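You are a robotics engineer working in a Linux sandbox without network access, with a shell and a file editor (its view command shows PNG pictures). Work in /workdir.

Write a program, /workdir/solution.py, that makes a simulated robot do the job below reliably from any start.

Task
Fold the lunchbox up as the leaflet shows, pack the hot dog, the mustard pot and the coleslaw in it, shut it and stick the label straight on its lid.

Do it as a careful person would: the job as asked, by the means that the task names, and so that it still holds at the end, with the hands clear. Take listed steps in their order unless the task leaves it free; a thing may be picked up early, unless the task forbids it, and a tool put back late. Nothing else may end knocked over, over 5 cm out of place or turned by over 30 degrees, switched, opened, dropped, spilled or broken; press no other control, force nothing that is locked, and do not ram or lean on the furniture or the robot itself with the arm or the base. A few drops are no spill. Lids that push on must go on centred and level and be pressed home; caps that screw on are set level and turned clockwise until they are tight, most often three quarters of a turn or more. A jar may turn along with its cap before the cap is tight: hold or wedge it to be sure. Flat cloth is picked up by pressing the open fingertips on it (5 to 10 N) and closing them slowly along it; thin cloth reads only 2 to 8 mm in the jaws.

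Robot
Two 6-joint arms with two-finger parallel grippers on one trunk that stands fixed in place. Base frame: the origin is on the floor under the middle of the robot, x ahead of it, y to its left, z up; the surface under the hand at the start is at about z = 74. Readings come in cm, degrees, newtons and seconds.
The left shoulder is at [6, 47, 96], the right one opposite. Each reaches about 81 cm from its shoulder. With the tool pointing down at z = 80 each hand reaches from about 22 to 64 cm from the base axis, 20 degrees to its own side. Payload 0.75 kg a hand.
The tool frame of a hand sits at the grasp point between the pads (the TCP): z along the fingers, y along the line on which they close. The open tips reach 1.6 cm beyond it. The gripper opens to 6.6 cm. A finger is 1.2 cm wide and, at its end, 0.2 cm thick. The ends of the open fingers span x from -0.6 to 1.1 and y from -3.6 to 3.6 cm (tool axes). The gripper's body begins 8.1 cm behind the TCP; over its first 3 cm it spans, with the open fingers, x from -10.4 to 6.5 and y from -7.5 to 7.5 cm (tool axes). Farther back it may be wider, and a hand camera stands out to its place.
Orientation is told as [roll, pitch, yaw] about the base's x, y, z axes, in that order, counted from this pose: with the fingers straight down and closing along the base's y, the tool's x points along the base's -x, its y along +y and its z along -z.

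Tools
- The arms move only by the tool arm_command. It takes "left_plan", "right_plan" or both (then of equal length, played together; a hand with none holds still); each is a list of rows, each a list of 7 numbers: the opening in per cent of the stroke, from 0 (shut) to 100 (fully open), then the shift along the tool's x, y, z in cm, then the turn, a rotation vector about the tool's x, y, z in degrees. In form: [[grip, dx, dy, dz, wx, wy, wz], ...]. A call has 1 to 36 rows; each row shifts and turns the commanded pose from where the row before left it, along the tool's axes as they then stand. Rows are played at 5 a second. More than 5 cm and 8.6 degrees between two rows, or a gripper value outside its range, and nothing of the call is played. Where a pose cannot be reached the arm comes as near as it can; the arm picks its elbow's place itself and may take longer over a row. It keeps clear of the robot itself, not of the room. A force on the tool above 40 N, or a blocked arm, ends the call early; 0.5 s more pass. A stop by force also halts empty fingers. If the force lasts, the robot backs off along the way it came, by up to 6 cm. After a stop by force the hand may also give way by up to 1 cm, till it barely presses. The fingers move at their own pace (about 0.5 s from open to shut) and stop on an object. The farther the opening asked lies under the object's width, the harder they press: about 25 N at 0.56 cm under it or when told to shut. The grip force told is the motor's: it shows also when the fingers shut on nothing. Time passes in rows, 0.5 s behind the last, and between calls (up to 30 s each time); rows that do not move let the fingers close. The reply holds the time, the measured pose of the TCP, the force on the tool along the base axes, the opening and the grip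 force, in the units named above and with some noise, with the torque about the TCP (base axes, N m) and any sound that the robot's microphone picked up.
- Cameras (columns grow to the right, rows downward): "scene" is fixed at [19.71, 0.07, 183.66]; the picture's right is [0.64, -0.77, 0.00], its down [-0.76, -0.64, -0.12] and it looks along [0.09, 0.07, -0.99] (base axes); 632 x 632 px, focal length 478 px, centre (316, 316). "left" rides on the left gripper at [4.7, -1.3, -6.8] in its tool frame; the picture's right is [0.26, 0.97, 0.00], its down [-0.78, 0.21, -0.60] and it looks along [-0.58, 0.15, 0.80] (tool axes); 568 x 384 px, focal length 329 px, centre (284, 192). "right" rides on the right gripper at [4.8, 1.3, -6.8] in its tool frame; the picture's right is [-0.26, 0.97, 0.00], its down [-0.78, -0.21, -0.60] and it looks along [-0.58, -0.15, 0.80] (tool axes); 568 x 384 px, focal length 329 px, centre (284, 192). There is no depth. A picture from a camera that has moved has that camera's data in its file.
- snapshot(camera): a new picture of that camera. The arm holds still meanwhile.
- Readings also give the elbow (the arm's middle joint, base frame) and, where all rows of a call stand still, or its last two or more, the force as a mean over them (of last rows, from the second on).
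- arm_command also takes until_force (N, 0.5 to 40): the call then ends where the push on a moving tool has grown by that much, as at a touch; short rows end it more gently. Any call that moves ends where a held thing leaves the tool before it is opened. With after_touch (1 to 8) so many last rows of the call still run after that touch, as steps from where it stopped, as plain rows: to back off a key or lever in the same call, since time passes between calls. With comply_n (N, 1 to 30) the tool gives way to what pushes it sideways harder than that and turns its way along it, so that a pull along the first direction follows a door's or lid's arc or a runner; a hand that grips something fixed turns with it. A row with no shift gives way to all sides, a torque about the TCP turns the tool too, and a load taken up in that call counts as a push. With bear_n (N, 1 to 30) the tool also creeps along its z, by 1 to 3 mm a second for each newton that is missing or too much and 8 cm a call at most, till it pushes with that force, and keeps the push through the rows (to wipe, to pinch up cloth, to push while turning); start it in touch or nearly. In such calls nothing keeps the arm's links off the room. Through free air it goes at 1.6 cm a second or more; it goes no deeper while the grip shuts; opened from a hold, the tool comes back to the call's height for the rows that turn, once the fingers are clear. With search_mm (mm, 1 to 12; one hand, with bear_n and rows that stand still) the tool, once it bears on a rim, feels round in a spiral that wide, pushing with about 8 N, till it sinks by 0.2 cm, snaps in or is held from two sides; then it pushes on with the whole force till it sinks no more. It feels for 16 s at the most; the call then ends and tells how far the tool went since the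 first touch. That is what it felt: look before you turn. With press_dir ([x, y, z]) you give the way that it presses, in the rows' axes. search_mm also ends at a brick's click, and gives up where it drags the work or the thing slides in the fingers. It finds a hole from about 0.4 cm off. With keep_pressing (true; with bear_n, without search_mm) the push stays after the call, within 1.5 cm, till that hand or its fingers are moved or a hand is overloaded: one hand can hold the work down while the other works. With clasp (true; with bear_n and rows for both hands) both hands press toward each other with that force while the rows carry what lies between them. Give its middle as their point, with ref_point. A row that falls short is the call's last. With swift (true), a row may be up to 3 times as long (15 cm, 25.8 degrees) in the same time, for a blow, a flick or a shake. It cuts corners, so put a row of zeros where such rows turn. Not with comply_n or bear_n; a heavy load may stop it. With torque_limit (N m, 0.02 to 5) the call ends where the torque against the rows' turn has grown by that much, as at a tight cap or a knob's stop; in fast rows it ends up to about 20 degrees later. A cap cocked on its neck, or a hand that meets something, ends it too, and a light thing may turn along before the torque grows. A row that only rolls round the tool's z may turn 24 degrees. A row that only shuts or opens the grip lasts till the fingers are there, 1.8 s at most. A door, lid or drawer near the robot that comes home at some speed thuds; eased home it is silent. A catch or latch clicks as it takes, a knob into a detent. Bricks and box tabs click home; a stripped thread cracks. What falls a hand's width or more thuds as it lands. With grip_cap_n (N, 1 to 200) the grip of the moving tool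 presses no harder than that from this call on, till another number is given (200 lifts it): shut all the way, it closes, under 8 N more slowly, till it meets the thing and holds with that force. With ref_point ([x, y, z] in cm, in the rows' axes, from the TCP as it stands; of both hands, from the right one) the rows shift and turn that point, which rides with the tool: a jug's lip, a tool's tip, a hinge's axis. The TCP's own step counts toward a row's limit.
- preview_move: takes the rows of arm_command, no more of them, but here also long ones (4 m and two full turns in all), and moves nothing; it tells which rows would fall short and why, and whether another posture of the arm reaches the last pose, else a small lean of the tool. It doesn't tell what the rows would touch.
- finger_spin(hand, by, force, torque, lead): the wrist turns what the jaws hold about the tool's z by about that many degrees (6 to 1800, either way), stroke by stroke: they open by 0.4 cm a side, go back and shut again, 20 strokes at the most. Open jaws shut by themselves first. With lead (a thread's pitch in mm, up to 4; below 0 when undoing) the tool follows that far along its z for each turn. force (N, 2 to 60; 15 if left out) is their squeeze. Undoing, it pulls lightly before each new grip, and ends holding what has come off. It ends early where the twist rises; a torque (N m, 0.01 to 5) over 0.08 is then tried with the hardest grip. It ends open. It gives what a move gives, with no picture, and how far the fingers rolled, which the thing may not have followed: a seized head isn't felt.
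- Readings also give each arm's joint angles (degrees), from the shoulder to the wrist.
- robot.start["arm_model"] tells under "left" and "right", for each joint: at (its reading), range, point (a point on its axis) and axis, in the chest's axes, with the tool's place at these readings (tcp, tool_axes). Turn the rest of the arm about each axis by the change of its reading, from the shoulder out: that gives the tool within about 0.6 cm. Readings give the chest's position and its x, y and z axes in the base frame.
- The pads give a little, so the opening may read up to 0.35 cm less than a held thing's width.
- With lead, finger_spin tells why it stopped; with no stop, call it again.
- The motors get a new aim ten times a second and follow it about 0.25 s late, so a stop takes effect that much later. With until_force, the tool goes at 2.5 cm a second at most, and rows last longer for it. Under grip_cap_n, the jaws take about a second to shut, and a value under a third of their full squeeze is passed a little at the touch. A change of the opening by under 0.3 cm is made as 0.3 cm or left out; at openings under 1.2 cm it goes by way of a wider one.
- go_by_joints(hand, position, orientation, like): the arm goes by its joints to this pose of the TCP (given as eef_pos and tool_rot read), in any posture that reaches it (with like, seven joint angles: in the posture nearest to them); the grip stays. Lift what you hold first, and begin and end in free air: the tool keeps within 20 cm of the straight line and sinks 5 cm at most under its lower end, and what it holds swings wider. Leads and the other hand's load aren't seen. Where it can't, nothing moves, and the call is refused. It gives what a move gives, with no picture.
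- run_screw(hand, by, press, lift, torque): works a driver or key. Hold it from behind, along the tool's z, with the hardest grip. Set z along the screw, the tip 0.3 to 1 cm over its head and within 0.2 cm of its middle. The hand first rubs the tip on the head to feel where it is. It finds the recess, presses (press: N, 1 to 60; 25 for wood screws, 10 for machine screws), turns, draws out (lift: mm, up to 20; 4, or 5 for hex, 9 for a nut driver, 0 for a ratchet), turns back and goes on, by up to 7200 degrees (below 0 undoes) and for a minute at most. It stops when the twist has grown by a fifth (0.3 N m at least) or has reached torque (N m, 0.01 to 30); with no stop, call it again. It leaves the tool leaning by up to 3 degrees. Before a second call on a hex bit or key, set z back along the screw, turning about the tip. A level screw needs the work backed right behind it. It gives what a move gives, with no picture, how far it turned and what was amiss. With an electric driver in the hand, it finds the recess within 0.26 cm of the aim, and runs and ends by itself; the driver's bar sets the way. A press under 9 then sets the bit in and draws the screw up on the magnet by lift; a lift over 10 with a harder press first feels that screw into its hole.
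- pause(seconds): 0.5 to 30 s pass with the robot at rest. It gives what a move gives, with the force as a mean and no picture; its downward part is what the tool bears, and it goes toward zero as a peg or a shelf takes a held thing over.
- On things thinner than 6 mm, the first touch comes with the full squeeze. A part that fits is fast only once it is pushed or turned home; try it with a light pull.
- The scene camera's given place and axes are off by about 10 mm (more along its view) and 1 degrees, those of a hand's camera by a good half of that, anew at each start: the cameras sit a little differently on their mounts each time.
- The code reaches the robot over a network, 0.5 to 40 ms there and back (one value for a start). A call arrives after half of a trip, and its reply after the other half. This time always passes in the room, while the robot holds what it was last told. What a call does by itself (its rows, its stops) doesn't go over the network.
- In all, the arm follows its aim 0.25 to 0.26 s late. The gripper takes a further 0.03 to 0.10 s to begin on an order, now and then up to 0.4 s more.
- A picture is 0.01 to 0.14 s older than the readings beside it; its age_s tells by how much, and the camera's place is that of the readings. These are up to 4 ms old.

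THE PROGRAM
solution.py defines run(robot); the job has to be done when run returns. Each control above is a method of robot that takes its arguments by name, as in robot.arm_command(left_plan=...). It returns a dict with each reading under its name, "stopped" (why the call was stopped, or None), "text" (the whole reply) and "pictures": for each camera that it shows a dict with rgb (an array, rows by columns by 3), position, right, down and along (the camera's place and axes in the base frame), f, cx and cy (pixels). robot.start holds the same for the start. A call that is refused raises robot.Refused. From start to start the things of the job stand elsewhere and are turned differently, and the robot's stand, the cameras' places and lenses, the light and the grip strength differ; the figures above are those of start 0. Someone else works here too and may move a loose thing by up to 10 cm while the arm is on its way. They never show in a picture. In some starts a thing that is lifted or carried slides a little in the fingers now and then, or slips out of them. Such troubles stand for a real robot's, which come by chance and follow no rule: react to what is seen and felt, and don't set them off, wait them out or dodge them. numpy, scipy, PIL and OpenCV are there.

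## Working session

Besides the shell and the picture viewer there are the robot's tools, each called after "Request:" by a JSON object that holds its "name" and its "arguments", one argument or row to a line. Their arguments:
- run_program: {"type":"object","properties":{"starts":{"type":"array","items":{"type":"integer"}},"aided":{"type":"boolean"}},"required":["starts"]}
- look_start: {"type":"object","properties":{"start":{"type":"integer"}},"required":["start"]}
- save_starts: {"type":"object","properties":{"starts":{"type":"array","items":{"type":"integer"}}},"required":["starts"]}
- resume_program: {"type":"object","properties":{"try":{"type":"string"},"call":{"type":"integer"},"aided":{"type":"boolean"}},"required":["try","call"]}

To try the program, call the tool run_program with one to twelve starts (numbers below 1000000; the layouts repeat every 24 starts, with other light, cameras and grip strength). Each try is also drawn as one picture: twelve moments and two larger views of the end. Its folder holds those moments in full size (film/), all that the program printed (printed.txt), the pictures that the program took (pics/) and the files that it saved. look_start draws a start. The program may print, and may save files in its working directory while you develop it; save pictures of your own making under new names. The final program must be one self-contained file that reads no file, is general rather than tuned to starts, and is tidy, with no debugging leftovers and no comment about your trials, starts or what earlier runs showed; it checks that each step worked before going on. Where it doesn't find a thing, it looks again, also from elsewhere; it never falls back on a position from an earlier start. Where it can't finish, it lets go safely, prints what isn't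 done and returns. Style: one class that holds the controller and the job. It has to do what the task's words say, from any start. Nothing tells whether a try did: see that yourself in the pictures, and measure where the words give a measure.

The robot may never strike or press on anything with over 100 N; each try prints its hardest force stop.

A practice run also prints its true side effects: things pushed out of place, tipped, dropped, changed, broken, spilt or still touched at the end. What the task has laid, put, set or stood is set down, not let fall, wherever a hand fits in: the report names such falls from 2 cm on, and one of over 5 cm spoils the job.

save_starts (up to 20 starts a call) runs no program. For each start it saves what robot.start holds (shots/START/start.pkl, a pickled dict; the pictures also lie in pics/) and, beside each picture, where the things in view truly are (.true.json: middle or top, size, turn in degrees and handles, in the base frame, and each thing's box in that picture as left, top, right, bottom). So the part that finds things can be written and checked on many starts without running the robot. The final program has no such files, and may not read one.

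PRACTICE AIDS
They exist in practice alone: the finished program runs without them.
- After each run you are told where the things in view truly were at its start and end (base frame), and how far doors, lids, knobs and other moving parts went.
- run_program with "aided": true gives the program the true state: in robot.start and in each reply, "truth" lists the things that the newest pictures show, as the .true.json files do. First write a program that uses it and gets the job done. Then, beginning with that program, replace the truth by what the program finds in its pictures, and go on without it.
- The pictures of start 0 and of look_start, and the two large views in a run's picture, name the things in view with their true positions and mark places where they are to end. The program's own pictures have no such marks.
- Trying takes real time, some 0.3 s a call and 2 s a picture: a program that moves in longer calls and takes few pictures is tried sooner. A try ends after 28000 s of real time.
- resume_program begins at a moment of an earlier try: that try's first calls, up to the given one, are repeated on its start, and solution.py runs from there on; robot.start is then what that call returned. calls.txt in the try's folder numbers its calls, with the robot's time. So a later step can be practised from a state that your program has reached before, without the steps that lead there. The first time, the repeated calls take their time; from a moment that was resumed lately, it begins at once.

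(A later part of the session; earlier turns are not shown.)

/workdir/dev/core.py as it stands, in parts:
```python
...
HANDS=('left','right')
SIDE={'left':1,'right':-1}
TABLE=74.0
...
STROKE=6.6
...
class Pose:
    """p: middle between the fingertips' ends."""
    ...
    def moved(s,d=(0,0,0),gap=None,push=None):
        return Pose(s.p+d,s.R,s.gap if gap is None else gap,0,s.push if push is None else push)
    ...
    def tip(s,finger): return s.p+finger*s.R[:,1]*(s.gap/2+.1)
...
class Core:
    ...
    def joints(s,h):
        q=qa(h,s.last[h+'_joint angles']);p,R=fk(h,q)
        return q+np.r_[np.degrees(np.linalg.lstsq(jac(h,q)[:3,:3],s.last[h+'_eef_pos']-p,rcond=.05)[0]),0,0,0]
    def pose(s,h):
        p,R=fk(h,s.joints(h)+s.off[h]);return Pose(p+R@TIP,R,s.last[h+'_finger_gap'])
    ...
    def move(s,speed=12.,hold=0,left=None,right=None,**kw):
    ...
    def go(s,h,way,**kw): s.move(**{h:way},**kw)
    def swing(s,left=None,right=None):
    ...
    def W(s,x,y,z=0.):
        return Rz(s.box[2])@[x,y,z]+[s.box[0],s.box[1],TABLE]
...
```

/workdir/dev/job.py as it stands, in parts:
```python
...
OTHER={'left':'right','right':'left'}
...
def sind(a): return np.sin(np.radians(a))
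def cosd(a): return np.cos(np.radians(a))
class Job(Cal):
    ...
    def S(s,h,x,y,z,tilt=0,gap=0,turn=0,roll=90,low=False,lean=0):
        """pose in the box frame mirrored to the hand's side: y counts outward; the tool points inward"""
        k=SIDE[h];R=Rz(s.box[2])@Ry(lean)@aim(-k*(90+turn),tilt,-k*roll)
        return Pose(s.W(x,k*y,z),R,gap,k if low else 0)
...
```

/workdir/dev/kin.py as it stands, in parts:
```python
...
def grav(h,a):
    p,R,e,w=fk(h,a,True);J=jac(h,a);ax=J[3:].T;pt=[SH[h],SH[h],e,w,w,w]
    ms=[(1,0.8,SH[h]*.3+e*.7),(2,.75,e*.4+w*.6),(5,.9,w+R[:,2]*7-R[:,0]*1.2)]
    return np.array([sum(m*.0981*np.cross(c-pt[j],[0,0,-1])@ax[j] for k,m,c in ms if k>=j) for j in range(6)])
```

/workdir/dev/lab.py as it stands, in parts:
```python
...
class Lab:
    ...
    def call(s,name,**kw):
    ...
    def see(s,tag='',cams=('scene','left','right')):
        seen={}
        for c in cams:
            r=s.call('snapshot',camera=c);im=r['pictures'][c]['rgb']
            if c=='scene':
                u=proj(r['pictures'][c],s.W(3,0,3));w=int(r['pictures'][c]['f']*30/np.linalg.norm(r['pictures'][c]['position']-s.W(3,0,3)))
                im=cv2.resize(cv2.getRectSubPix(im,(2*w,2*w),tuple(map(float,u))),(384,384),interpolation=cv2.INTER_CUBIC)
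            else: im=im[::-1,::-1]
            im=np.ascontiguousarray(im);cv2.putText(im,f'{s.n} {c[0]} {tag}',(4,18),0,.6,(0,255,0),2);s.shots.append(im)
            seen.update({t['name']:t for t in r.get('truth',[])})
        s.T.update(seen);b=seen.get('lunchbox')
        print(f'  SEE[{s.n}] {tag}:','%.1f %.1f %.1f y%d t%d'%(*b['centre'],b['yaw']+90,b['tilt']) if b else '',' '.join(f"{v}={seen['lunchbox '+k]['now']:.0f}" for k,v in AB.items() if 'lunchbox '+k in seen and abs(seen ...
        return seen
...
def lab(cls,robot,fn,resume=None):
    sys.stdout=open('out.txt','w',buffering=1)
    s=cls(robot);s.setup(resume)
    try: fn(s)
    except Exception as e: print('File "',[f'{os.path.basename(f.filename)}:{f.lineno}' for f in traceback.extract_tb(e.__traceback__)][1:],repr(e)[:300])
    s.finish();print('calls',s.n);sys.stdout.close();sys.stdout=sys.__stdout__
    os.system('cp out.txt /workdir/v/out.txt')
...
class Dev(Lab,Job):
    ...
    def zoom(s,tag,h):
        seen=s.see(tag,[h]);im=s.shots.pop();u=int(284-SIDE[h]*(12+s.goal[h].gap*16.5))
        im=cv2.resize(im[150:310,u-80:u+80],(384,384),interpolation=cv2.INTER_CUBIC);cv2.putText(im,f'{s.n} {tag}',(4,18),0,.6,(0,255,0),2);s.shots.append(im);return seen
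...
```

```bash
cd /workdir; grep -v CLEAR v/out.txt
```

```text
[49] 89.9 L(20.5 13.1 7.2) e(-1 1 -0) F(-12 3 2) g6.6 R(0.1 -7.8 4.0) e(1 2 -0) F(-4 -7 3) g0.0
[50] 91.2 L(20.6 13.1 3.2) e(-0 1 -0) F(-11 3 4) g6.6 R(-0.0 -8.0 0.3) e(-0 -0 3) F(-7 -9 7) g0.0
[51] 93.2 L(20.8 11.5 2.1) e(2 1 1) F(-11 6 6) g6.6
  SEE[52] w: 30.9 6.5 74.1 y-3 t0 
[53] 95.0 L(20.8 9.7 2.4) e(2 3 -1) F(-11 7 4) g6.6
  SEE[54] w: 31.6 6.4 74.1 y-8 t0 
[55] 98.6 L(14.8 11.0 11.1) e(-0 0 -0) F(12 -2 -6) g6.6
  SEE[57] 40: 31.6 6.4 74.1 y-8 t0 
[58] 102.4 L(3.6 12.2 14.3) e(-1 -1 1) F(10 -2 -5) g5.3
  SEE[60] 90: 31.6 6.5 74.1 y-8 t0 
[61] 105.5 R(-1.9 -20.0 0.3) e(1 0 3) F(-4 -6 11) g0.0
  SEE[62] repin: 31.6 6.4 74.2 y-8 t0 
[63] 108.1 L(-6.3 12.2 9.5) e(-1 -1 0) F(4 -2 5) g4.0
  SEE[65] 140: 31.7 6.5 74.2 y-8 t0 
[67] 123.5 L(12.6 11.5 12.2) e(1 1 -1) F(-11 5 2) g6.6
  SEE[69] 50: 31.7 6.5 74.2 y-8 t0 
[70] 125.1 L(12.5 18.0 12.4) e(-1 -1 1) F(11 -2 -6) g6.6
  SEE[71] free: 31.7 6.5 74.2 y-8 t0 
calls 71
```

View /workdir/v/see.png

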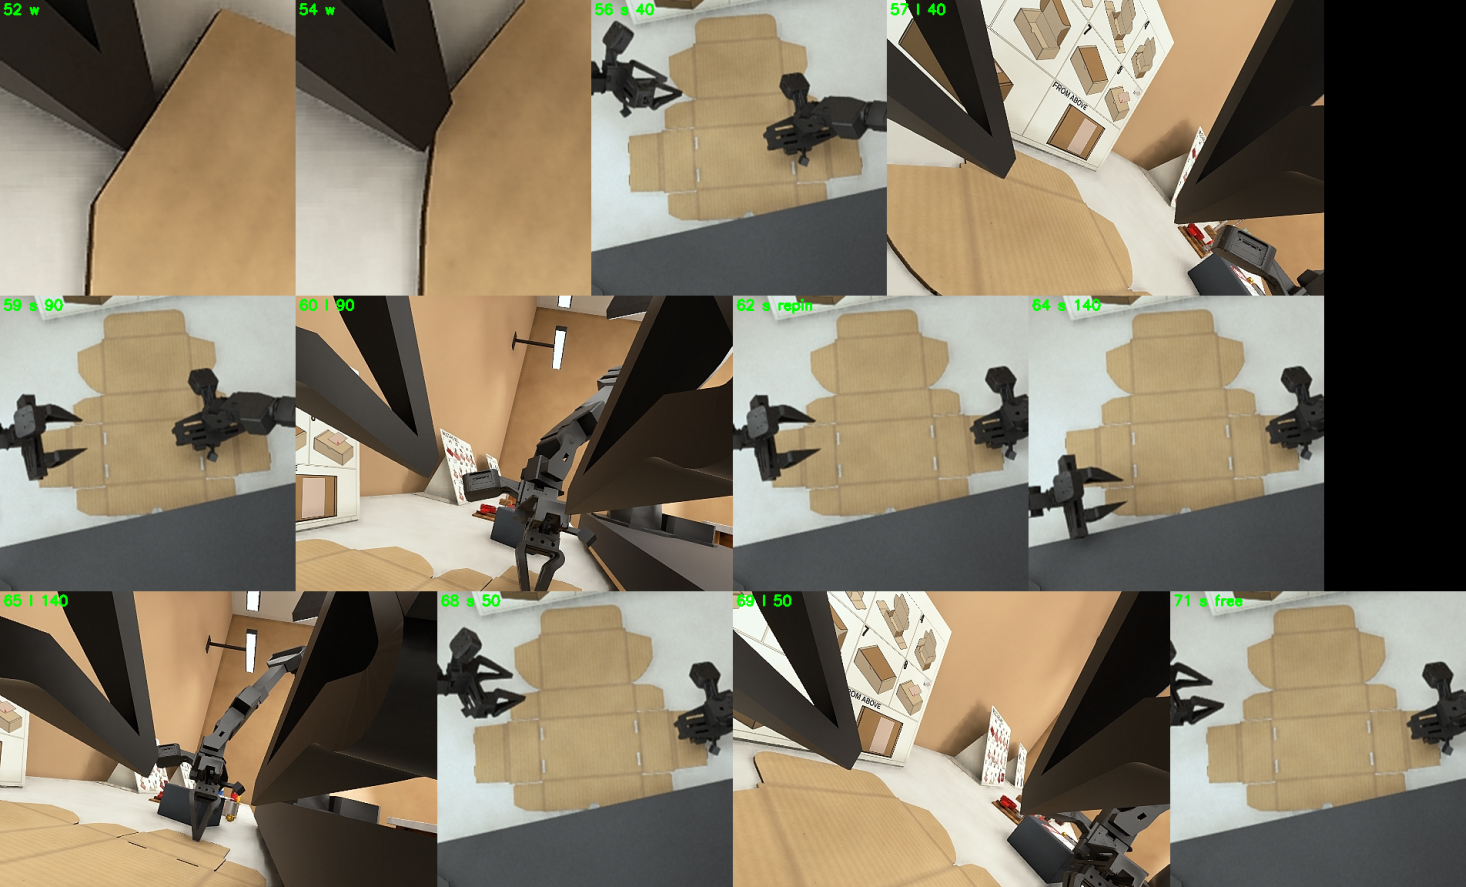

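```bash
cd /workdir; cat > solution.py <<'E'
import sys; sys.path.insert(0,'/workdir/dev')
from lab import *
def exp(s):
    for h,x,hy,L,t,d,v in(('left',20.6,9.2,5.35,40,.4,2),('left',9,10,5.9,30,.4,2),('left',0,17,6.4,40,.4,2),('right',9,10,5.9,20,.4,2),('right',20.6,9.2,5.35,30,.7,4)):
        o=OTHER[h];pin=lambda z:s.S(o,x,8,z,25,turn=-20)
        P=lambda r,th,dz=0:s.S(h,x,hy+r*cosd(th),r*sind(th)+dz,t,4,low=True)
        s.swing(**{h:P(L+1,0,6),o:pin(6)})
        s.move(**{h:[P(L+1,0,1),P(L+.9,0,-.1)],o:[pin(1.5),pin(-.1)]},speed=6)
        s.go(h,P(L-d,0,-.1),speed=2);s.zoom(f'{h[0]} {x} t{t}',h)
        s.go(h,[P(L-d,a) for a in(8,15)],speed=v);s.zoom('15',h)
        s.go(h,[P(L-d,a) for a in(23,30,37)],speed=v);s.zoom('37',h)
        s.move(**{h:P(L+4,60),o:pin(6)})
def run(robot): lab(Dev,robot,exp,('020_start5',48))
E
python3 dev/dry.py 5
```

```text
  CLEAR[68] left/rail/hot dog=1.0
dry ok, 47 s, calls 93
```

Request:
{"name": "resume_program", "arguments": {
  "try": "020_start5",
  "call": 48,
  "aided": true
}}

```text
start 5: the program ran to its end; ended at 113 s after 21 calls; force stops 1, the hardest at 52 N; side effects: lunch box is still touched; picture: runs/022_start5/film.png
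truly, at the start (base frame, cm): lunchbox middle [28.4, 3.4, 74.1], turned -85.0 degrees; hot dog middle [28.0, 33.9, 75.8], turned -180.0 degrees; lunchbox inside top [28.8, 3.4, 74.3], turned -85.0 degrees; mustard pot middle [44.0, 47.1, 75.3], turned 131.0 degrees; coleslaw middle [42.8, 35.3, 75.7], turned 57.0 degrees; label middle [31.0, -33.8, 81.5], turned -111.0 degrees; lunchbox right outer wall middle [29.6, -10.1, 74.1], turned to 0.0 degrees (shut 90.0, open 0.0); lunchbox front wall middle [18.9, 2.6, 74.1], turned to 0.0 degrees (shut 90.0, open 0.0); lunchbox back wall middle [37.9, 4.2, 74.1], turned to -0.0 degrees (shut 90.0, open 0.0); lunchbox right wall top middle [29.9, -13.5, 74.1], turned to 0.0 degrees (shut 90.0, open 0.0); lunchbox right front ear middle [20.1, -10.2, 74.1], turned to -0.0 degrees (shut 90.0, open 0.0); lunchbox right back ear middle [38.9, -8.6, 74.1], turned to 0.0 degrees (shut 90.0, open 0.0); lunchbox left inner wall middle [26.6, 23.7, 74.1], turned to 0.0 degrees (shut 90.0, open 0.0); lunchbox right inner wall middle [30.2, -16.9, 74.1], turned to 0.0 degrees (shut 90.0, open 0.0); lunchbox left back ear middle [36.7, 17.0, 74.1], turned to 0.0 degrees (shut 90.0, open 0.0); lunchbox left wall top middle [26.9, 20.3, 74.1], turned to 0.0 degrees (shut 90.0, open 0.0)
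truly, at the end (base frame, cm): lunchbox middle [31.2, 6.4, 74.1], turned -90.0 degrees; hot dog middle [30.2, 44.8, 75.8], turned -180.0 degrees; lunchbox inside top [31.6, 6.4, 74.3], turned -90.0 degrees; mustard pot middle [44.0, 47.1, 75.3], turned 131.0 degrees; coleslaw middle [52.2, 44.5, 75.7], turned 58.0 degrees; label middle [31.0, -33.8, 81.5], turned -111.0 degrees; lunchbox left inner wall middle [31.4, 26.8, 74.2], turned to -0.0 degrees (shut 90.0, open 0.0); lunchbox right outer wall middle [31.2, -7.1, 74.2], turned to 0.0 degrees (shut 90.0, open 0.0); lunchbox left wall top middle [31.3, 23.4, 74.2], turned to 0.1 degrees (shut 90.0, open 0.0); lunchbox right wall top middle [31.1, -10.6, 74.2], turned to 0.1 degrees (shut 90.0, open 0.0); lunchbox right front ear middle [21.7, -6.4, 74.2], turned to 0.0 degrees (shut 90.0, open 0.0); lunchbox left outer wall middle [31.3, 19.9, 74.2], turned to 0.0 degrees (shut 90.0, open 0.0); lunchbox right back ear middle [40.6, -6.5, 74.2], turned to 0.0 degrees (shut 90.0, open 0.0); lunchbox right inner wall middle [31.1, -14.0, 74.2], turned to 0.0 degrees (shut 90.0, open 0.0); lunchbox front wall middle [21.7, 6.5, 74.2], turned to 0.0 degrees (shut 90.0, open 0.0); lunchbox back wall middle [40.8, 6.4, 74.2], turned to -0.0 degrees (shut 90.0, open 0.0)
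truly, parts that move: lunchbox right outer wall turns from 90 (shut) to 0 (open) degrees: 0 at the start, 0 to 0 on the way, 0 at the end; lunchbox front wall turns from 90 (shut) to 0 (open) degrees: 0 at the start, 0 to 0 on the way, 0 at the end; lunchbox back wall turns from 90 (shut) to 0 (open) degrees: -0 at the start, -0 to -0 on the way, -0 at the end; lunchbox right wall top turns from 90 (shut) to 0 (open) degrees: 0 at the start, 0 to 0.1 on the way, 0.1 at the end; lunchbox right front ear turns from 90 (shut) to 0 (open) degrees: -0 at the start, -0 to -0 on the way, 0 at the end; lunchbox right back ear turns from 90 (shut) to 0 (open) degrees: 0 at the start, 0 to 0 on the way, 0 at the end; lunchbox left inner wall turns from 90 (shut) to 0 (open) degrees: 0 at the start, 0 to 0 on the way, -0 at the end; lunchbox right inner wall turns from 90 (shut) to 0 (open) degrees: 0 at the start, 0 to 0 on the way, 0 at the end
```

```bash
cd /workdir; grep -v CLEAR v/out.txt | grep -B1 SEE | grep -v '^--'
```

```text
[51] 93.3 L(21.1 13.3 1.3) e(5 7 1) F(-11 10 7) g4.1
  SEE[52] l 20.6 t40: 30.7 6.2 74.2 y0 t0 
[53] 94.7 L(20.6 12.3 2.7) e(-0 -1 1) F(12 -4 -8) g4.0
  SEE[54] 15: 30.7 6.2 74.2 y0 t0 
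[55] 96.6 L(20.6 11.5 4.5) e(0 -1 2) F(-3 1 -6) g4.0
  SEE[56] 37: 30.8 6.2 74.2 y0 t0 
[60] 103.1 L(9.5 14.3 1.1) e(5 6 1) F(-8 14 10) g4.1
  SEE[61] l 9 t30: 31.0 6.4 74.1 y-1 t0 
[62] 104.7 L(9.3 13.4 2.7) e(3 -1 2) F(2 -1 -6) g4.0
  SEE[63] 15: 31.0 6.1 74.2 y0 t0 
[64] 106.5 L(9.1 12.5 4.5) e(1 -1 2) F(-2 1 -7) g4.0
  SEE[65] 37: 31.0 6.1 74.2 y0 t0 
```

View /workdir/v/see.png

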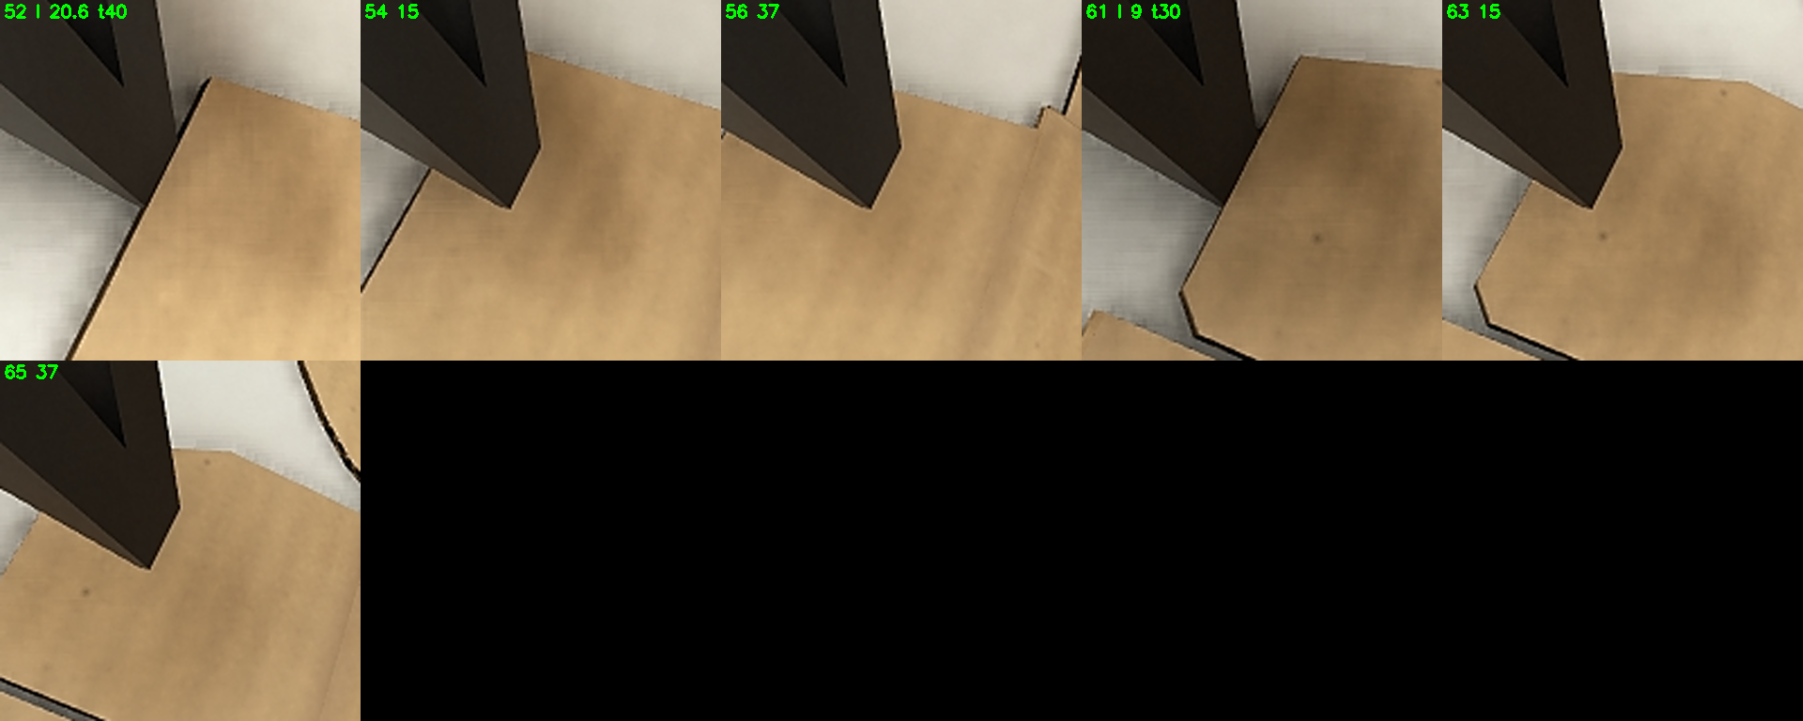

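```bash
cd /workdir; tail -n 7 v/out.txt | cut -c1-250; cat > dev/t9.py <<'E'
from lab import *
D={h:[] for h in HANDS}
for r,lo,hi in(('014_start6',3,30),('020_start5',3,48),('021_start5',49,71),('022_start5',49,68),('016_start6',31,65)):
    st=pickle.load(open(f'/workdir/runs/{r}/states.pkl','rb'));prev={}
    for k in range(lo,hi+1):
        S=pickle.loads(st[k]);L=S['last']
        for h in HANDS:
            o=Core.__new__(Core);o.last=L;q=o.joints(h)
            if h in prev and np.allclose(prev[h],S['cmd'][h]): continue
            prev[h]=S['cmd'][h];J=jac(h,q);tau=J[:3].T@L[h+'_force']/100+J[3:].T@L[h+'_torque']
            D[h].append(np.r_[q-S['cmd'][h],tau,grav(h,q)])
for h in HANDS:
    A=np.array(D[h]);print(h,len(A))
    for j in range(6):
        X=np.c_[A[:,6+j],A[:,12+j],np.ones(len(A))];c=np.linalg.lstsq(X,A[:,j],rcond=None)[0]
        print(j,np.round(c,3),'res %.3f'%np.std(A[:,j]-X@c),'sd %.2f'%A[:,j].std(),'tau med %.2f'%np.median(abs(A[:,6+j])))
E
cd dev; python3 t9.py
```

```text
[67] 109.6 L(-0.1 22.6 7.5) e(-1 -2 2) F(9 -1 -5) g4.0 R(-0.1 -8.0 5.9) e(-1 -0 -1) F(7 11 -5) g0.0
  CLEAR[68] left/rail/hot dog=1.0
[68] 111.8 L(0.0 22.6 1.3) e(0 -1 1) F(-11 7 15) g4.0 R(-0.0 -7.7 0.3) e(-0 3 4) F(-6 -11 10) g0.0
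[69] 113.0 L(0.0 22.6 1.3) e(0 12 1) F(-0 3 5) g4.0
   !! stopped in row 4 (left hand): the force on the tool passed its limit at 52 N (the readings are from after the stop); the commanded pose is now the measured one
File " ['solution.py:9', 'core.py:84', 'core.py:83', 'lab.py:75', 'core.py:70'] Stopped('stopped in row 4 (left hand): the force on the tool passed its limit at 52 N (the readings are from after the stop); the commanded pose is now the measured one')
calls 69
left 49
0 [0.11 0.   0.03] res 0.272 sd 0.29 tau med 0.39
1 [ 0.38 -0.08  1.4 ] res 0.671 sd 1.05 tau med 1.44
2 [ 0.15  0.12 -0.11] res 0.163 sd 0.49 tau med 2.66
3 [ 0.31  1.32 -0.05] res 0.272 sd 0.38 tau med 0.25
4 [0.02 0.92 0.01] res 0.345 sd 0.39 tau med 1.43
5 [1.47 3.83 0.1 ] res 0.380 sd 0.41 tau med 0.03
right 53
0 [ 0.24  0.   -0.02] res 0.196 sd 0.24 tau med 0.46
1 [ 0.44 -0.29  3.11] res 0.694 sd 1.19 tau med 1.63
2 [0.16 0.05 0.04] res 0.226 sd 0.54 tau med 2.71
3 [ 0.35  0.99 -0.07] res 0.506 sd 0.52 tau med 0.17
4 [-0.01  0.86  0.09] res 0.333 sd 0.36 tau med 1.12
5 [ 1.17  2.15 -0.12] res 0.517 sd 0.52 tau med 0.04
```

```bash
cd /workdir; python3 - <<'E'
p='/workdir/dev/lab.py';t=open(p).read()
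t=t.replace("""{seen['lunchbox '+k]['now']:.0f}""","""{seen['lunchbox '+k]['now']:.3g}""").replace("['now'])>.5","['now'])>.15")
open(p,'w').write(t)
E
cat > solution.py <<'E'
import sys; sys.path.insert(0,'/workdir/dev')
from lab import *
def exp(s):
    for h,x,hy,L,t,d in(('right',9,10,5.9,40,.4),('left',9,10,5.9,48,.8)):
        o=OTHER[h];pin=lambda z:s.S(o,x,8,z,25,turn=-20)
        P=lambda r,z:s.S(h,x,hy+np.sqrt(r*r-z*z),z,t,4,low=True)
        s.swing(**{h:P(L+3,6),o:pin(6)})
        s.move(**{h:[P(L+1,1),P(L+.7,-.05)],o:[pin(1.5),pin(-.4)]},speed=6)
        s.go(h,P(L-d,0),speed=2);s.zoom(f'{h[0]} {x} t{t}',h)
        for z in(.1,.2,.35,.5,.7,1,1.5):
            s.go(h,P(L-d,z),speed=.4);s.zoom(str(z),h)
        s.move(**{h:P(L+4,8),o:pin(6)})
def run(robot): lab(Dev,robot,exp,('020_start5',48))
E
python3 dev/dry.py 5
```

```text
dry ok, 29 s, calls 86
```

Request:
{"name": "resume_program", "arguments": {
  "try": "020_start5",
  "call": 48,
  "aided": true
}}

```text
start 5: the program ran to its end; ended at 118 s after 38 calls; force stops 0; side effects: none; picture: runs/023_start5/film.png
truly, at the start (base frame, cm): lunchbox middle [28.4, 3.4, 74.1], turned -85.0 degrees; hot dog middle [28.0, 33.9, 75.8], turned -180.0 degrees; lunchbox inside top [28.8, 3.4, 74.3], turned -85.0 degrees; mustard pot middle [44.0, 47.1, 75.3], turned 131.0 degrees; coleslaw middle [42.8, 35.3, 75.7], turned 57.0 degrees; label middle [31.0, -33.8, 81.5], turned -111.0 degrees; lunchbox right outer wall middle [29.6, -10.1, 74.1], turned to 0.0 degrees (shut 90.0, open 0.0); lunchbox front wall middle [18.9, 2.6, 74.1], turned to 0.0 degrees (shut 90.0, open 0.0); lunchbox back wall middle [37.9, 4.2, 74.1], turned to -0.0 degrees (shut 90.0, open 0.0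); lunchbox right wall top middle [29.9, -13.5, 74.1], turned to 0.0 degrees (shut 90.0, open 0.0); lunchbox right front ear middle [20.1, -10.2, 74.1], turned to -0.0 degrees (shut 90.0, open 0.0); lunchbox right back ear middle [38.9, -8.6, 74.1], turned to 0.0 degrees (shut 90.0, open 0.0); lunchbox left inner wall middle [26.6, 23.7, 74.1], turned to 0.0 degrees (shut 90.0, open 0.0); lunchbox right inner wall middle [30.2, -16.9, 74.1], turned to 0.0 degrees (shut 90.0, open 0.0); lunchbox left back ear middle [36.7, 17.0, 74.1], turned to 0.0 degrees (shut 90.0, open 0.0); lunchbox left wall top middle [26.9, 20.3, 74.1], turned to 0.0 degrees (shut 90.0, open 0.0)
truly, at the end (base frame, cm): lunchbox middle [31.2, 5.8, 74.1], turned -90.0 degrees; hot dog middle [30.2, 44.8, 75.8], turned -180.0 degrees; lunchbox inside top [31.6, 5.8, 74.3], turned -90.0 degrees; coleslaw middle [52.2, 44.5, 75.7], turned 58.0 degrees; label middle [31.0, -33.8, 81.5], turned -111.0 degrees; lunchbox right back ear middle [40.7, -7.0, 74.2], turned to 0.1 degrees (shut 90.0, open 0.0); lunchbox left back ear middle [40.6, 18.7, 74.2], turned to 0.1 degrees (shut 90.0, open 0.0); lunchbox back wall middle [40.8, 5.9, 74.1], turned to 0.0 degrees (shut 90.0, open 0.0); lunchbox right outer wall middle [31.3, -7.7, 74.2], turned to 0.1 degrees (shut 90.0, open 0.0); lunchbox right lid wing middle [50.4, -5.6, 74.2], turned to 0.1 degrees (shut 90.0, open 0.0); lunchbox left wall top middle [31.1, 22.8, 74.2], turned to 0.1 degrees (shut 90.0, open 0.0); lunchbox right wall top middle [31.3, -11.2, 74.2], turned to 0.1 degrees (shut 90.0, open 0.0); lunchbox left outer wall middle [31.2, 19.3, 74.2], turned to 0.0 degrees (shut 90.0, open 0.0); lunchbox left inner wall middle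 [31.1, 26.2, 74.2], turned to -0.0 degrees (shut 90.0, open 0.0); lunchbox left lid wing middle [50.2, 17.5, 74.2], turned to 0.1 degrees (shut 90.0, open 0.0); lunchbox lid middle [50.2, 5.9, 74.2], turned to 0.0 degrees (shut 90.0, open 0.0)
truly, parts that move: lunchbox right outer wall turns from 90 (shut) to 0 (open) degrees: 0 at the start, 0 to 0.1 on the way, 0.1 at the end; lunchbox front wall turns from 90 (shut) to 0 (open) degrees: 0 at the start, 0 to 0 on the way, 0 at the end; lunchbox back wall turns from 90 (shut) to 0 (open) degrees: -0 at the start, -0 to -0 on the way, 0 at the end; lunchbox right wall top turns from 90 (shut) to 0 (open) degrees: 0 at the start, 0 to 0.1 on the way, 0.1 at the end; lunchbox right front ear turns from 90 (shut) to 0 (open) degrees: -0 at the start, -0 to -0 on the way, 0 at the end; lunchbox right back ear turns from 90 (shut) to 0 (open) degrees: 0 at the start, 0 to 8.2 on the way, 0.1 at the end; lunchbox left inner wall turns from 90 (shut) to 0 (open) degrees: 0 at the start, 0 to 0 on the way, -0 at the end; lunchbox right inner wall turns from 90 (shut) to 0 (open) degrees: 0 at the start, 0 to 0 on the way, 0 at the end
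```

```bash
cd /workdir; grep -v CLEAR v/out.txt | grep -B1 -E 'SEE|File' | grep -v '^--' | paste - -
```

```text
[51] 92.8 R(9.7 -14.6 1.4) e(7 -7 1) F(-8 -16 11) g4.1	  SEE[52] r 9 t40: 30.8 5.9 74.2 y0 t0 
[53] 93.8 R(9.7 -14.6 1.4) e(7 -7 -0) F(2 -8 -3) g4.1	  SEE[54] 0.1: 30.9 5.9 74.2 y0 t0 
[55] 94.7 R(9.7 -14.6 1.4) e(7 -7 -1) F(3 -6 -6) g4.1	  SEE[56] 0.2: 30.9 5.9 74.2 y0 t0 
[57] 95.8 R(9.6 -14.5 1.4) e(6 -7 -3) F(7 -2 -8) g4.1	  SEE[58] 0.35: 30.9 5.9 74.2 y0 t0 
[59] 96.8 R(9.5 -14.6 1.5) e(5 -7 -4) F(10 -2 -8) g4.1	  SEE[60] 0.5: 30.9 5.9 74.2 y0 t0 
[61] 98.0 R(9.5 -14.5 1.5) e(5 -7 -5) F(9 -2 -10) g4.2	  SEE[62] 0.7: 30.9 5.9 74.2 y0 t0 rBE=1
[63] 99.4 R(9.5 -14.5 1.9) e(5 -7 -5) F(5 -4 -8) g4.1	  SEE[64] 1: 30.9 5.9 74.2 y0 t0 rBE=3.4
[65] 101.4 R(9.5 -14.4 2.4) e(5 -7 -4) F(5 -7 -6) g4.2	  SEE[66] 1.5: 31.0 6.0 74.2 y0 t0 rBE=8.2
[70] 108.7 L(9.4 14.8 1.6) e(4 11 0) F(-12 22 18) g4.0	  SEE[71] l 9 t48: 31.3 6.4 74.2 y0 t0 
[72] 109.7 L(9.5 14.6 1.6) e(5 10 -0) F(-2 12 -3) g4.1	  SEE[73] 0.1: 31.4 6.3 74.2 y0 t0 
[74] 110.7 L(9.4 14.6 1.7) e(4 9 -1) F(5 8 -8) g4.1	  SEE[75] 0.2: 31.4 6.2 74.2 y0 t0 
[76] 111.7 L(9.4 14.5 1.7) e(4 8 -2) F(7 6 -8) g4.1	  SEE[77] 0.35: 31.4 6.1 74.2 y0 t0 lBE=0.7
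[78] 112.7 L(9.3 14.4 1.8) e(3 8 -3) F(10 6 -8) g4.1	  SEE[79] 0.5: 31.4 6.1 74.2 y0 t0 lBE=1.5
[80] 113.8 L(9.3 14.4 2.1) e(3 8 -2) F(10 4 -9) g4.1	  SEE[81] 0.7: 31.3 6.0 74.2 y0 t0 lBE=4.3
[82] 115.2 L(9.2 14.4 2.3) e(2 8 -3) F(9 6 -8) g4.1	  SEE[83] 1: 31.3 6.0 74.2 y0 t0 lBE=6.6
[84] 117.2 L(9.3 14.3 2.8) e(3 8 -2) F(7 6 -8) g4.1	  SEE[85] 1.5: 31.3 6.0 74.2 y0 t0 lBE=12
```

View /workdir/v/see.png

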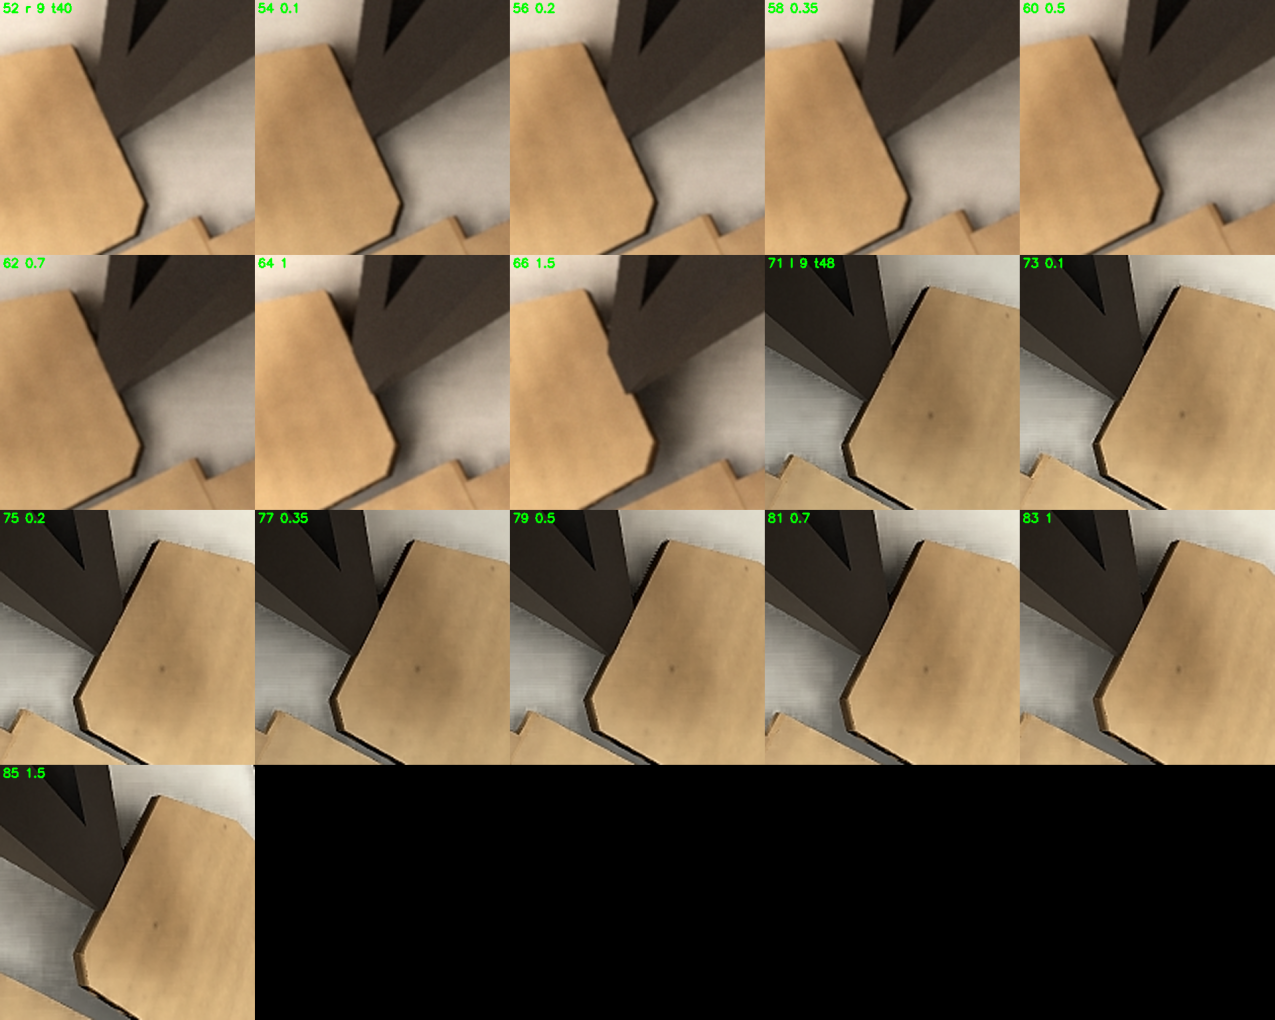

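```bash
cd /workdir; sed -i 's/^SOFT=.*/SOFT=np.array([.3,.25,.18,.5,.6,1.0])   # deg per Nm/' dev/core.py
cat > solution.py <<'E'
import sys; sys.path.insert(0,'/workdir/dev')
from lab import *
def exp(s):
    x,hy,L=9,10,5.9
    for h in HANDS:
        o=OTHER[h];k=SIDE[h];pin=lambda z,N=0:s.S(o,x,8,z,25,turn=-20).moved(push=[0,k*N*.5,0]);name=f'lunchbox {h} back ear'
        s.swing(**{h:s.S(h,x,17,5,40,5,low=True),o:pin(5)});s.go(o,[pin(1.5),pin(-.3)],speed=6)
        for t,N in((30,4),(40,4),(48,4),(56,4),(30,10),(40,10),(48,10),(56,10)):
            P=lambda r,z,N=0:s.S(h,x,hy+np.sqrt(r*r-z*z),z,t,5,low=True).moved(push=[0,-k*N,0])
            s.go(h,[P(L+1,1),P(L+.6,.05)],speed=4)
            s.move(**{h:[P(L,.05),P(L,.05,N)],o:[pin(-.3),pin(-.3,N)]},speed=2);z0=s.pose(h).tip(k)
            s.go(h,[P(L,z,N) for z in(.6,1.2)],speed=1);T=s.zoom(f'{h[0]} t{t} N{N}',h);z1=s.pose(h).tip(k)
            if name in T:
                a=T[name]['now'];print('RES',h,t,N,'z0 %.2f'%(z0[2]-74),'y0 %.2f'%(k*(z0[1]-s.box[1])),'rise %.2f'%(z1-z0)[2],'ang',a,'slip %.2f'%((z1-z0)[2]-L*sind(a)))
                s.box[:2]=np.array(T['lunchbox']['centre'][:2])+s.shift[:2] if 'lunchbox' in T and not getattr(s,'dry',0) else s.box[:2]
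            s.move(**{h:P(L+1.5,1.2),o:s.goal[o].moved(push=[0,0,0])},speed=5)
        s.move(**{h:P(L+4,6),o:pin(6)})
def run(robot): lab(Dev,robot,exp,('020_start5',48))
E
python3 dev/dry.py 5
```

```text
dry ok, 100 s, calls 134
```

Request:
{"name": "resume_program", "arguments": {
  "try": "020_start5",
  "call": 48,
  "aided": true
}}

```text
start 5: the program ran to its end; ended at 193 s after 86 calls; force stops 0; side effects: none; picture: runs/024_start5/film.png
truly, at the start (base frame, cm): lunchbox middle [28.4, 3.4, 74.1], turned -85.0 degrees; hot dog middle [28.0, 33.9, 75.8], turned -180.0 degrees; lunchbox inside top [28.8, 3.4, 74.3], turned -85.0 degrees; mustard pot middle [44.0, 47.1, 75.3], turned 131.0 degrees; coleslaw middle [42.8, 35.3, 75.7], turned 57.0 degrees; label middle [31.0, -33.8, 81.5], turned -111.0 degrees; lunchbox right outer wall middle [29.6, -10.1, 74.1], turned to 0.0 degrees (shut 90.0, open 0.0); lunchbox front wall middle [18.9, 2.6, 74.1], turned to 0.0 degrees (shut 90.0, open 0.0); lunchbox back wall middle [37.9, 4.2, 74.1], turned to -0.0 degrees (shut 90.0, open 0.0); lunchbox right wall top middle [29.9, -13.5, 74.1], turned to 0.0 degrees (shut 90.0, open 0.0); lunchbox right front ear middle [20.1, -10.2, 74.1], turned to -0.0 degrees (shut 90.0, open 0.0); lunchbox right back ear middle [38.9, -8.6, 74.1], turned to 0.0 degrees (shut 90.0, open 0.0); lunchbox left inner wall middle [26.6, 23.7, 74.1], turned to 0.0 degrees (shut 90.0, open 0.0); lunchbox right inner wall middle [30.2, -16.9, 74.1], turned to 0.0 degrees (shut 90.0, open 0.0); lunchbox left back ear middle [36.7, 17.0, 74.1], turned to 0.0 degrees (shut 90.0, open 0.0); lunchbox left wall top middle [26.9, 20.3, 74.1], turned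 to 0.0 degrees (shut 90.0, open 0.0)
truly, at the end (base frame, cm): lunchbox middle [33.1, 5.4, 74.1], turned -92.0 degrees; hot dog middle [30.2, 44.8, 75.8], turned -180.0 degrees; lunchbox inside top [33.5, 5.4, 74.3], turned -92.0 degrees; mustard pot middle [44.0, 47.1, 75.3], turned 131.0 degrees; coleslaw middle [52.2, 44.5, 75.7], turned 58.0 degrees; label middle [31.0, -33.8, 81.5], turned -111.0 degrees; lunchbox left back ear middle [43.0, 17.9, 74.2], turned to 1.1 degrees (shut 90.0, open 0.0); lunchbox right back ear middle [42.0, -7.8, 74.2], turned to 1.1 degrees (shut 90.0, open 0.0); lunchbox back wall middle [42.6, 5.0, 74.1], turned to 0.0 degrees (shut 90.0, open 0.0); lunchbox left outer wall middle [33.6, 18.9, 74.2], turned to 0.0 degrees (shut 90.0, open 0.0); lunchbox left lid wing middle [52.6, 16.2, 74.2], turned to 0.1 degrees (shut 90.0, open 0.0); lunchbox right wall top middle [32.4, -11.6, 74.2], turned to 0.1 degrees (shut 90.0, open 0.0); lunchbox right inner wall middle [32.3, -15.0, 74.2], turned to 0.0 degrees (shut 90.0, open 0.0); lunchbox right outer wall middle [32.5, -8.1, 74.2], turned to 0.0 degrees (shut 90.0, open 0.0); lunchbox left wall top middle [33.7, 22.4, 74.2], turned to 0.1 degrees (shut 90.0, open 0.0); lunchbox right lid wing middle [51.7, -6.9, 74.2], turned to 0.1 degrees (shut 90.0, open 0.0)
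truly, parts that move: lunchbox right outer wall turns from 90 (shut) to 0 (open) degrees: 0 at the start, 0 to 0 on the way, 0 at the end; lunchbox front wall turns from 90 (shut) to 0 (open) degrees: 0 at the start, 0 to 0 on the way, 0 at the end; lunchbox back wall turns from 90 (shut) to 0 (open) degrees: -0 at the start, -0 to -0 on the way, 0 at the end; lunchbox right wall top turns from 90 (shut) to 0 (open) degrees: 0 at the start, 0 to 0.1 on the way, 0.1 at the end; lunchbox right front ear turns from 90 (shut) to 0 (open) degrees: -0 at the start, -0 to -0 on the way, 0 at the end; lunchbox right back ear turns from 90 (shut) to 0 (open) degrees: 0 at the start, 0 to 11.9 on the way, 1.1 at the end; lunchbox left inner wall turns from 90 (shut) to 0 (open) degrees: 0 at the start, 0 to 0 on the way, -0 at the end; lunchbox right inner wall turns from 90 (shut) to 0 (open) degrees: 0 at the start, 0 to 0 on the way, 0 at the end
```

```bash
cd /workdir; grep -E -B2 'RES|File' v/out.txt | grep -v -E '^--|SEE' | paste - -
```

```text
[53] 96.8 L(9.0 13.1 2.8) e(-0 -4 3) F(-2 1 -7) g5.0	RES left 30 4 z0 0.01 y0 16.20 rise 1.44 ang 0.4 slip 1.40
[58] 102.4 L(8.8 13.4 3.1) e(-2 -3 2) F(6 -3 -8) g5.0	RES left 40 4 z0 0.01 y0 16.01 rise 1.44 ang 0.9 slip 1.35
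[63] 107.8 L(9.1 14.2 3.3) e(1 1 1) F(10 1 -8) g5.0	RES left 48 4 z0 0.02 y0 16.07 rise 1.32 ang 13.4 slip -0.05
[68] 113.2 L(9.1 14.5 3.3) e(1 2 -0) F(9 2 -8) g5.0	RES left 56 4 z0 0.03 y0 16.08 rise 1.14 ang 10.9 slip 0.03
[73] 119.7 L(8.7 12.5 2.9) e(-3 -10 4) F(-3 1 -6) g5.0	RES left 30 10 z0 0.22 y0 15.20 rise 1.38 ang 1.0 slip 1.28
[78] 125.8 L(8.6 12.8 3.3) e(-4 -10 4) F(9 -4 -7) g5.0	RES left 40 10 z0 0.16 y0 15.22 rise 1.47 ang 0.8 slip 1.39
[83] 131.6 L(8.3 13.0 3.6) e(-7 -10 5) F(5 -3 -7) g5.0	RES left 48 10 z0 0.14 y0 15.27 rise 1.52 ang 1.3 slip 1.39
[88] 137.4 L(8.4 13.5 3.6) e(-6 -8 2) F(7 -2 -9) g5.0	RES left 56 10 z0 0.15 y0 15.21 rise 1.31 ang 1.2 slip 1.18
[96] 149.7 R(9.3 -13.8 2.5) e(3 -3 -0) F(-1 -8 -6) g5.1	RES right 30 4 z0 0.22 y0 16.34 rise 0.93 ang 9.0 slip 0.00
[101] 155.4 R(8.7 -13.4 3.0) e(-3 4 2) F(1 1 -7) g5.0	RES right 40 4 z0 0.05 y0 16.09 rise 1.31 ang 0.6 slip 1.25
[106] 161.3 R(9.1 -14.1 3.2) e(1 -1 0) F(10 1 -8) g5.0	RES right 48 4 z0 0.07 y0 16.07 rise 1.15 ang 11.4 slip -0.02
[111] 166.7 R(9.1 -14.5 3.2) e(1 -2 -2) F(9 -3 -8) g5.1	RES right 56 4 z0 0.12 y0 16.13 rise 0.91 ang 8.9 slip -0.00
[116] 173.2 R(9.1 -13.5 2.6) e(1 0 1) F(-2 -12 -7) g5.2	RES right 30 10 z0 0.04 y0 16.06 rise 1.21 ang 11.9 slip -0.00
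[121] 179.1 R(8.5 -12.7 3.4) e(-5 11 6) F(3 3 -8) g5.0	RES right 40 10 z0 0.26 y0 15.05 rise 1.47 ang -0.0 slip 1.47
[126] 185.0 R(8.4 -13.0 3.6) e(-6 10 5) F(9 6 -8) g5.0	RES right 48 10 z0 0.23 y0 15.22 rise 1.44 ang 0.1 slip 1.43
[131] 190.8 R(8.4 -13.4 3.7) e(-6 9 3) F(8 4 -9) g5.0	RES right 56 10 z0 0.22 y0 15.25 rise 1.29 ang 1.1 slip 1.18
```

View /workdir/v/see.png

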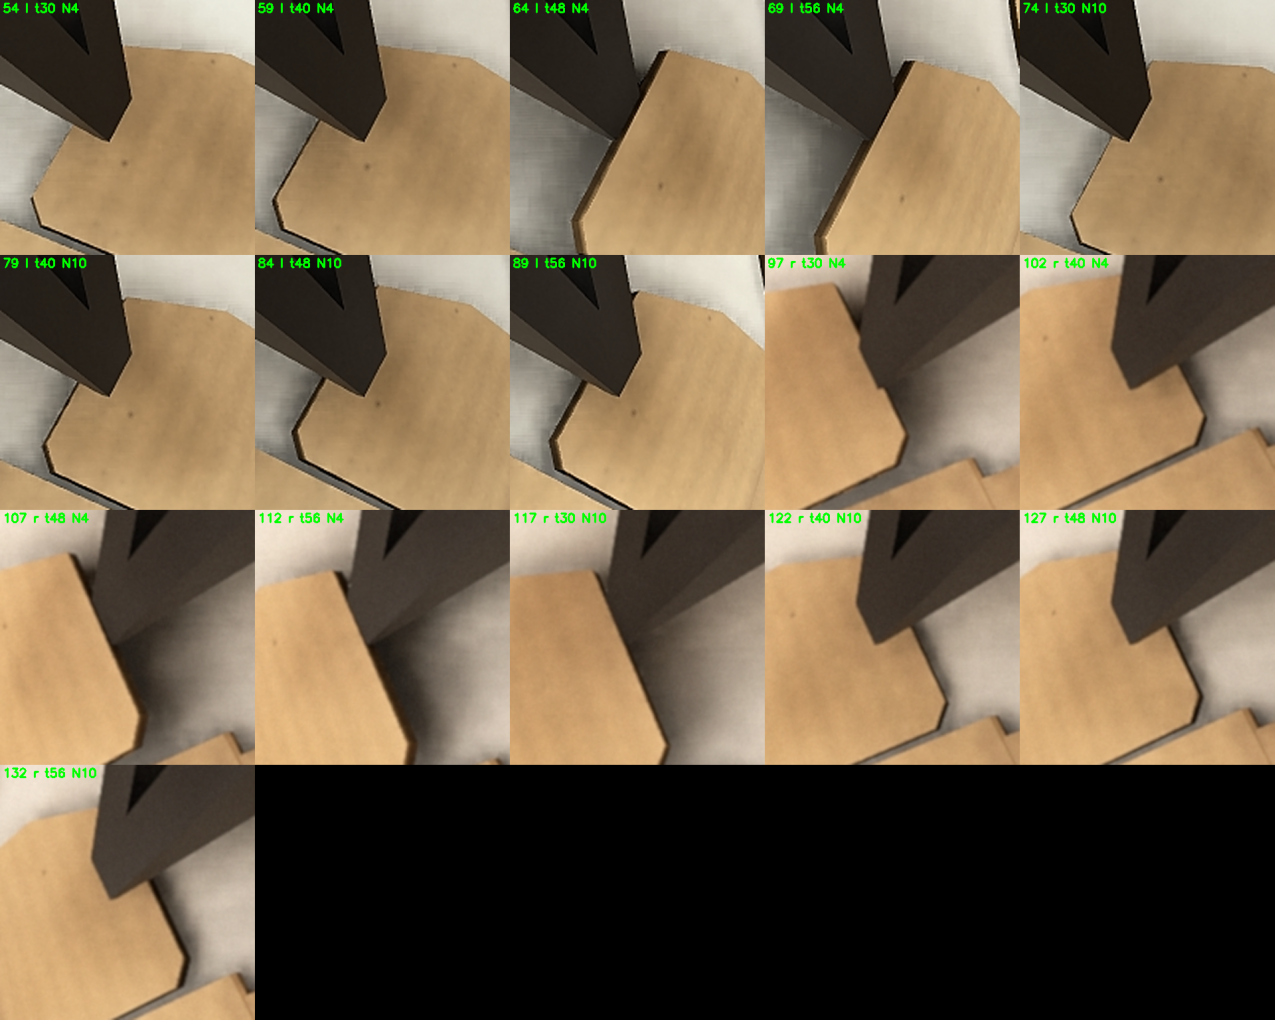

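```bash
cd /workdir; cat >> dev/job.py <<'E'
    def pin(s,h,x,y,tilt=22,turn=-15,z=-.15):
        return s.S(h,x,y,z,tilt,turn=turn)
    def pry(s,h,hinge,az,length,angle,roll=90):
        """hinge: point in the box frame; az: direction from the edge to the hinge"""
        k=SIDE[h];R=s.A(az,50,-k*roll);u=Rz(s.box[2]+az)[:,0];low=-np.sign(R[2,1])
        at=lambda r,z,N=0:Pose(s.W(*hinge,z)-u*r,R,STROKE,low,u*N)
        s.go(h,[at(length+1,1.2),at(length+.7,-.25)],speed=5);z0=s.pose(h).tip(low)[2]-TABLE
        s.go(h,[at(length+.6,z0-.03),at(length,z0-.03),at(length,z0-.05,5)],speed=2);e0=(s.pose(h).p-s.goal[h].p)@u;z1=s.pose(h).tip(low)[2]-TABLE
        s.go(h,[at(length*cosd(a),z0+length*sind(a),5) for a in np.linspace(0,angle,5)[1:]],speed=1.5);e1=(s.pose(h).p-s.goal[h].p)@u
        print('PRY z0 %.2f z1 %.2f e %.2f %.2f'%(z0,z1,e0,e1));s.zoom('pry',h)
        s.go(h,[at(length+1,length*sind(angle)),at(length+1,.6)],speed=6)
        return lambda r,z:at(r,z0+z)
E
cat > solution.py <<'E'
import sys; sys.path.insert(0,'/workdir/dev')
from lab import *
def exp(s):
    h,o='left','right'
    s.swing(left=s.S(h,20.6,15.6,5,50,6.6,low=True),right=s.pin(o,20.6,7,z=4))
    s.go(o,s.pin(o,20.6,7),speed=6)
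    at=s.pry(h,(20.6,9.2),-90,5.35,22);s.zoom('set',h)
    s.go(o,[s.pin(o,20.6,7,z=1.5),s.pin(o,2,8,z=1.5),s.pin(o,2,8)],speed=9)
    s.go(h,[at(6,0),at(4.5,0),at(3,.3)],speed=2.5);s.zoom('w',h)
    def arc(t,y=12.3): return s.S(h,6.4+14.2*cosd(t),y,14.2*sind(t),np.interp(t,[0,30,120],[50,55,65]),np.interp(t,[70,110],[6.6,4]),roll=np.interp(t,[10,70],[90,0]),low=True)
    s.move(left=[arc(t) for t in range(10,41,10)],speed=6);s.see('40',['scene',h])
    s.move(left=[arc(t) for t in range(50,91,10)],speed=8);s.see('90',['scene',h])
    s.go(o,[s.pin(o,2,8,z=1.5),s.pin(o,-2,20,z=1.5),s.pin(o,-2,20)],speed=8);s.see('repin',['scene'])
    s.move(left=[arc(t) for t in (100,110,120,130,138)],speed=8);s.see('140',['scene',h])
    s.call('pause',seconds=10)
    s.move(left=[arc(t) for t in range(130,69,-10)],speed=10);s.see('70',[h])
    s.move(left=arc(70,19),speed=8);s.see('free',['scene'])
def run(robot): lab(Dev,robot,exp,('020_start5',48))
E
python3 dev/dry.py 5
```

```text
dry ok, 34 s, calls 75
```

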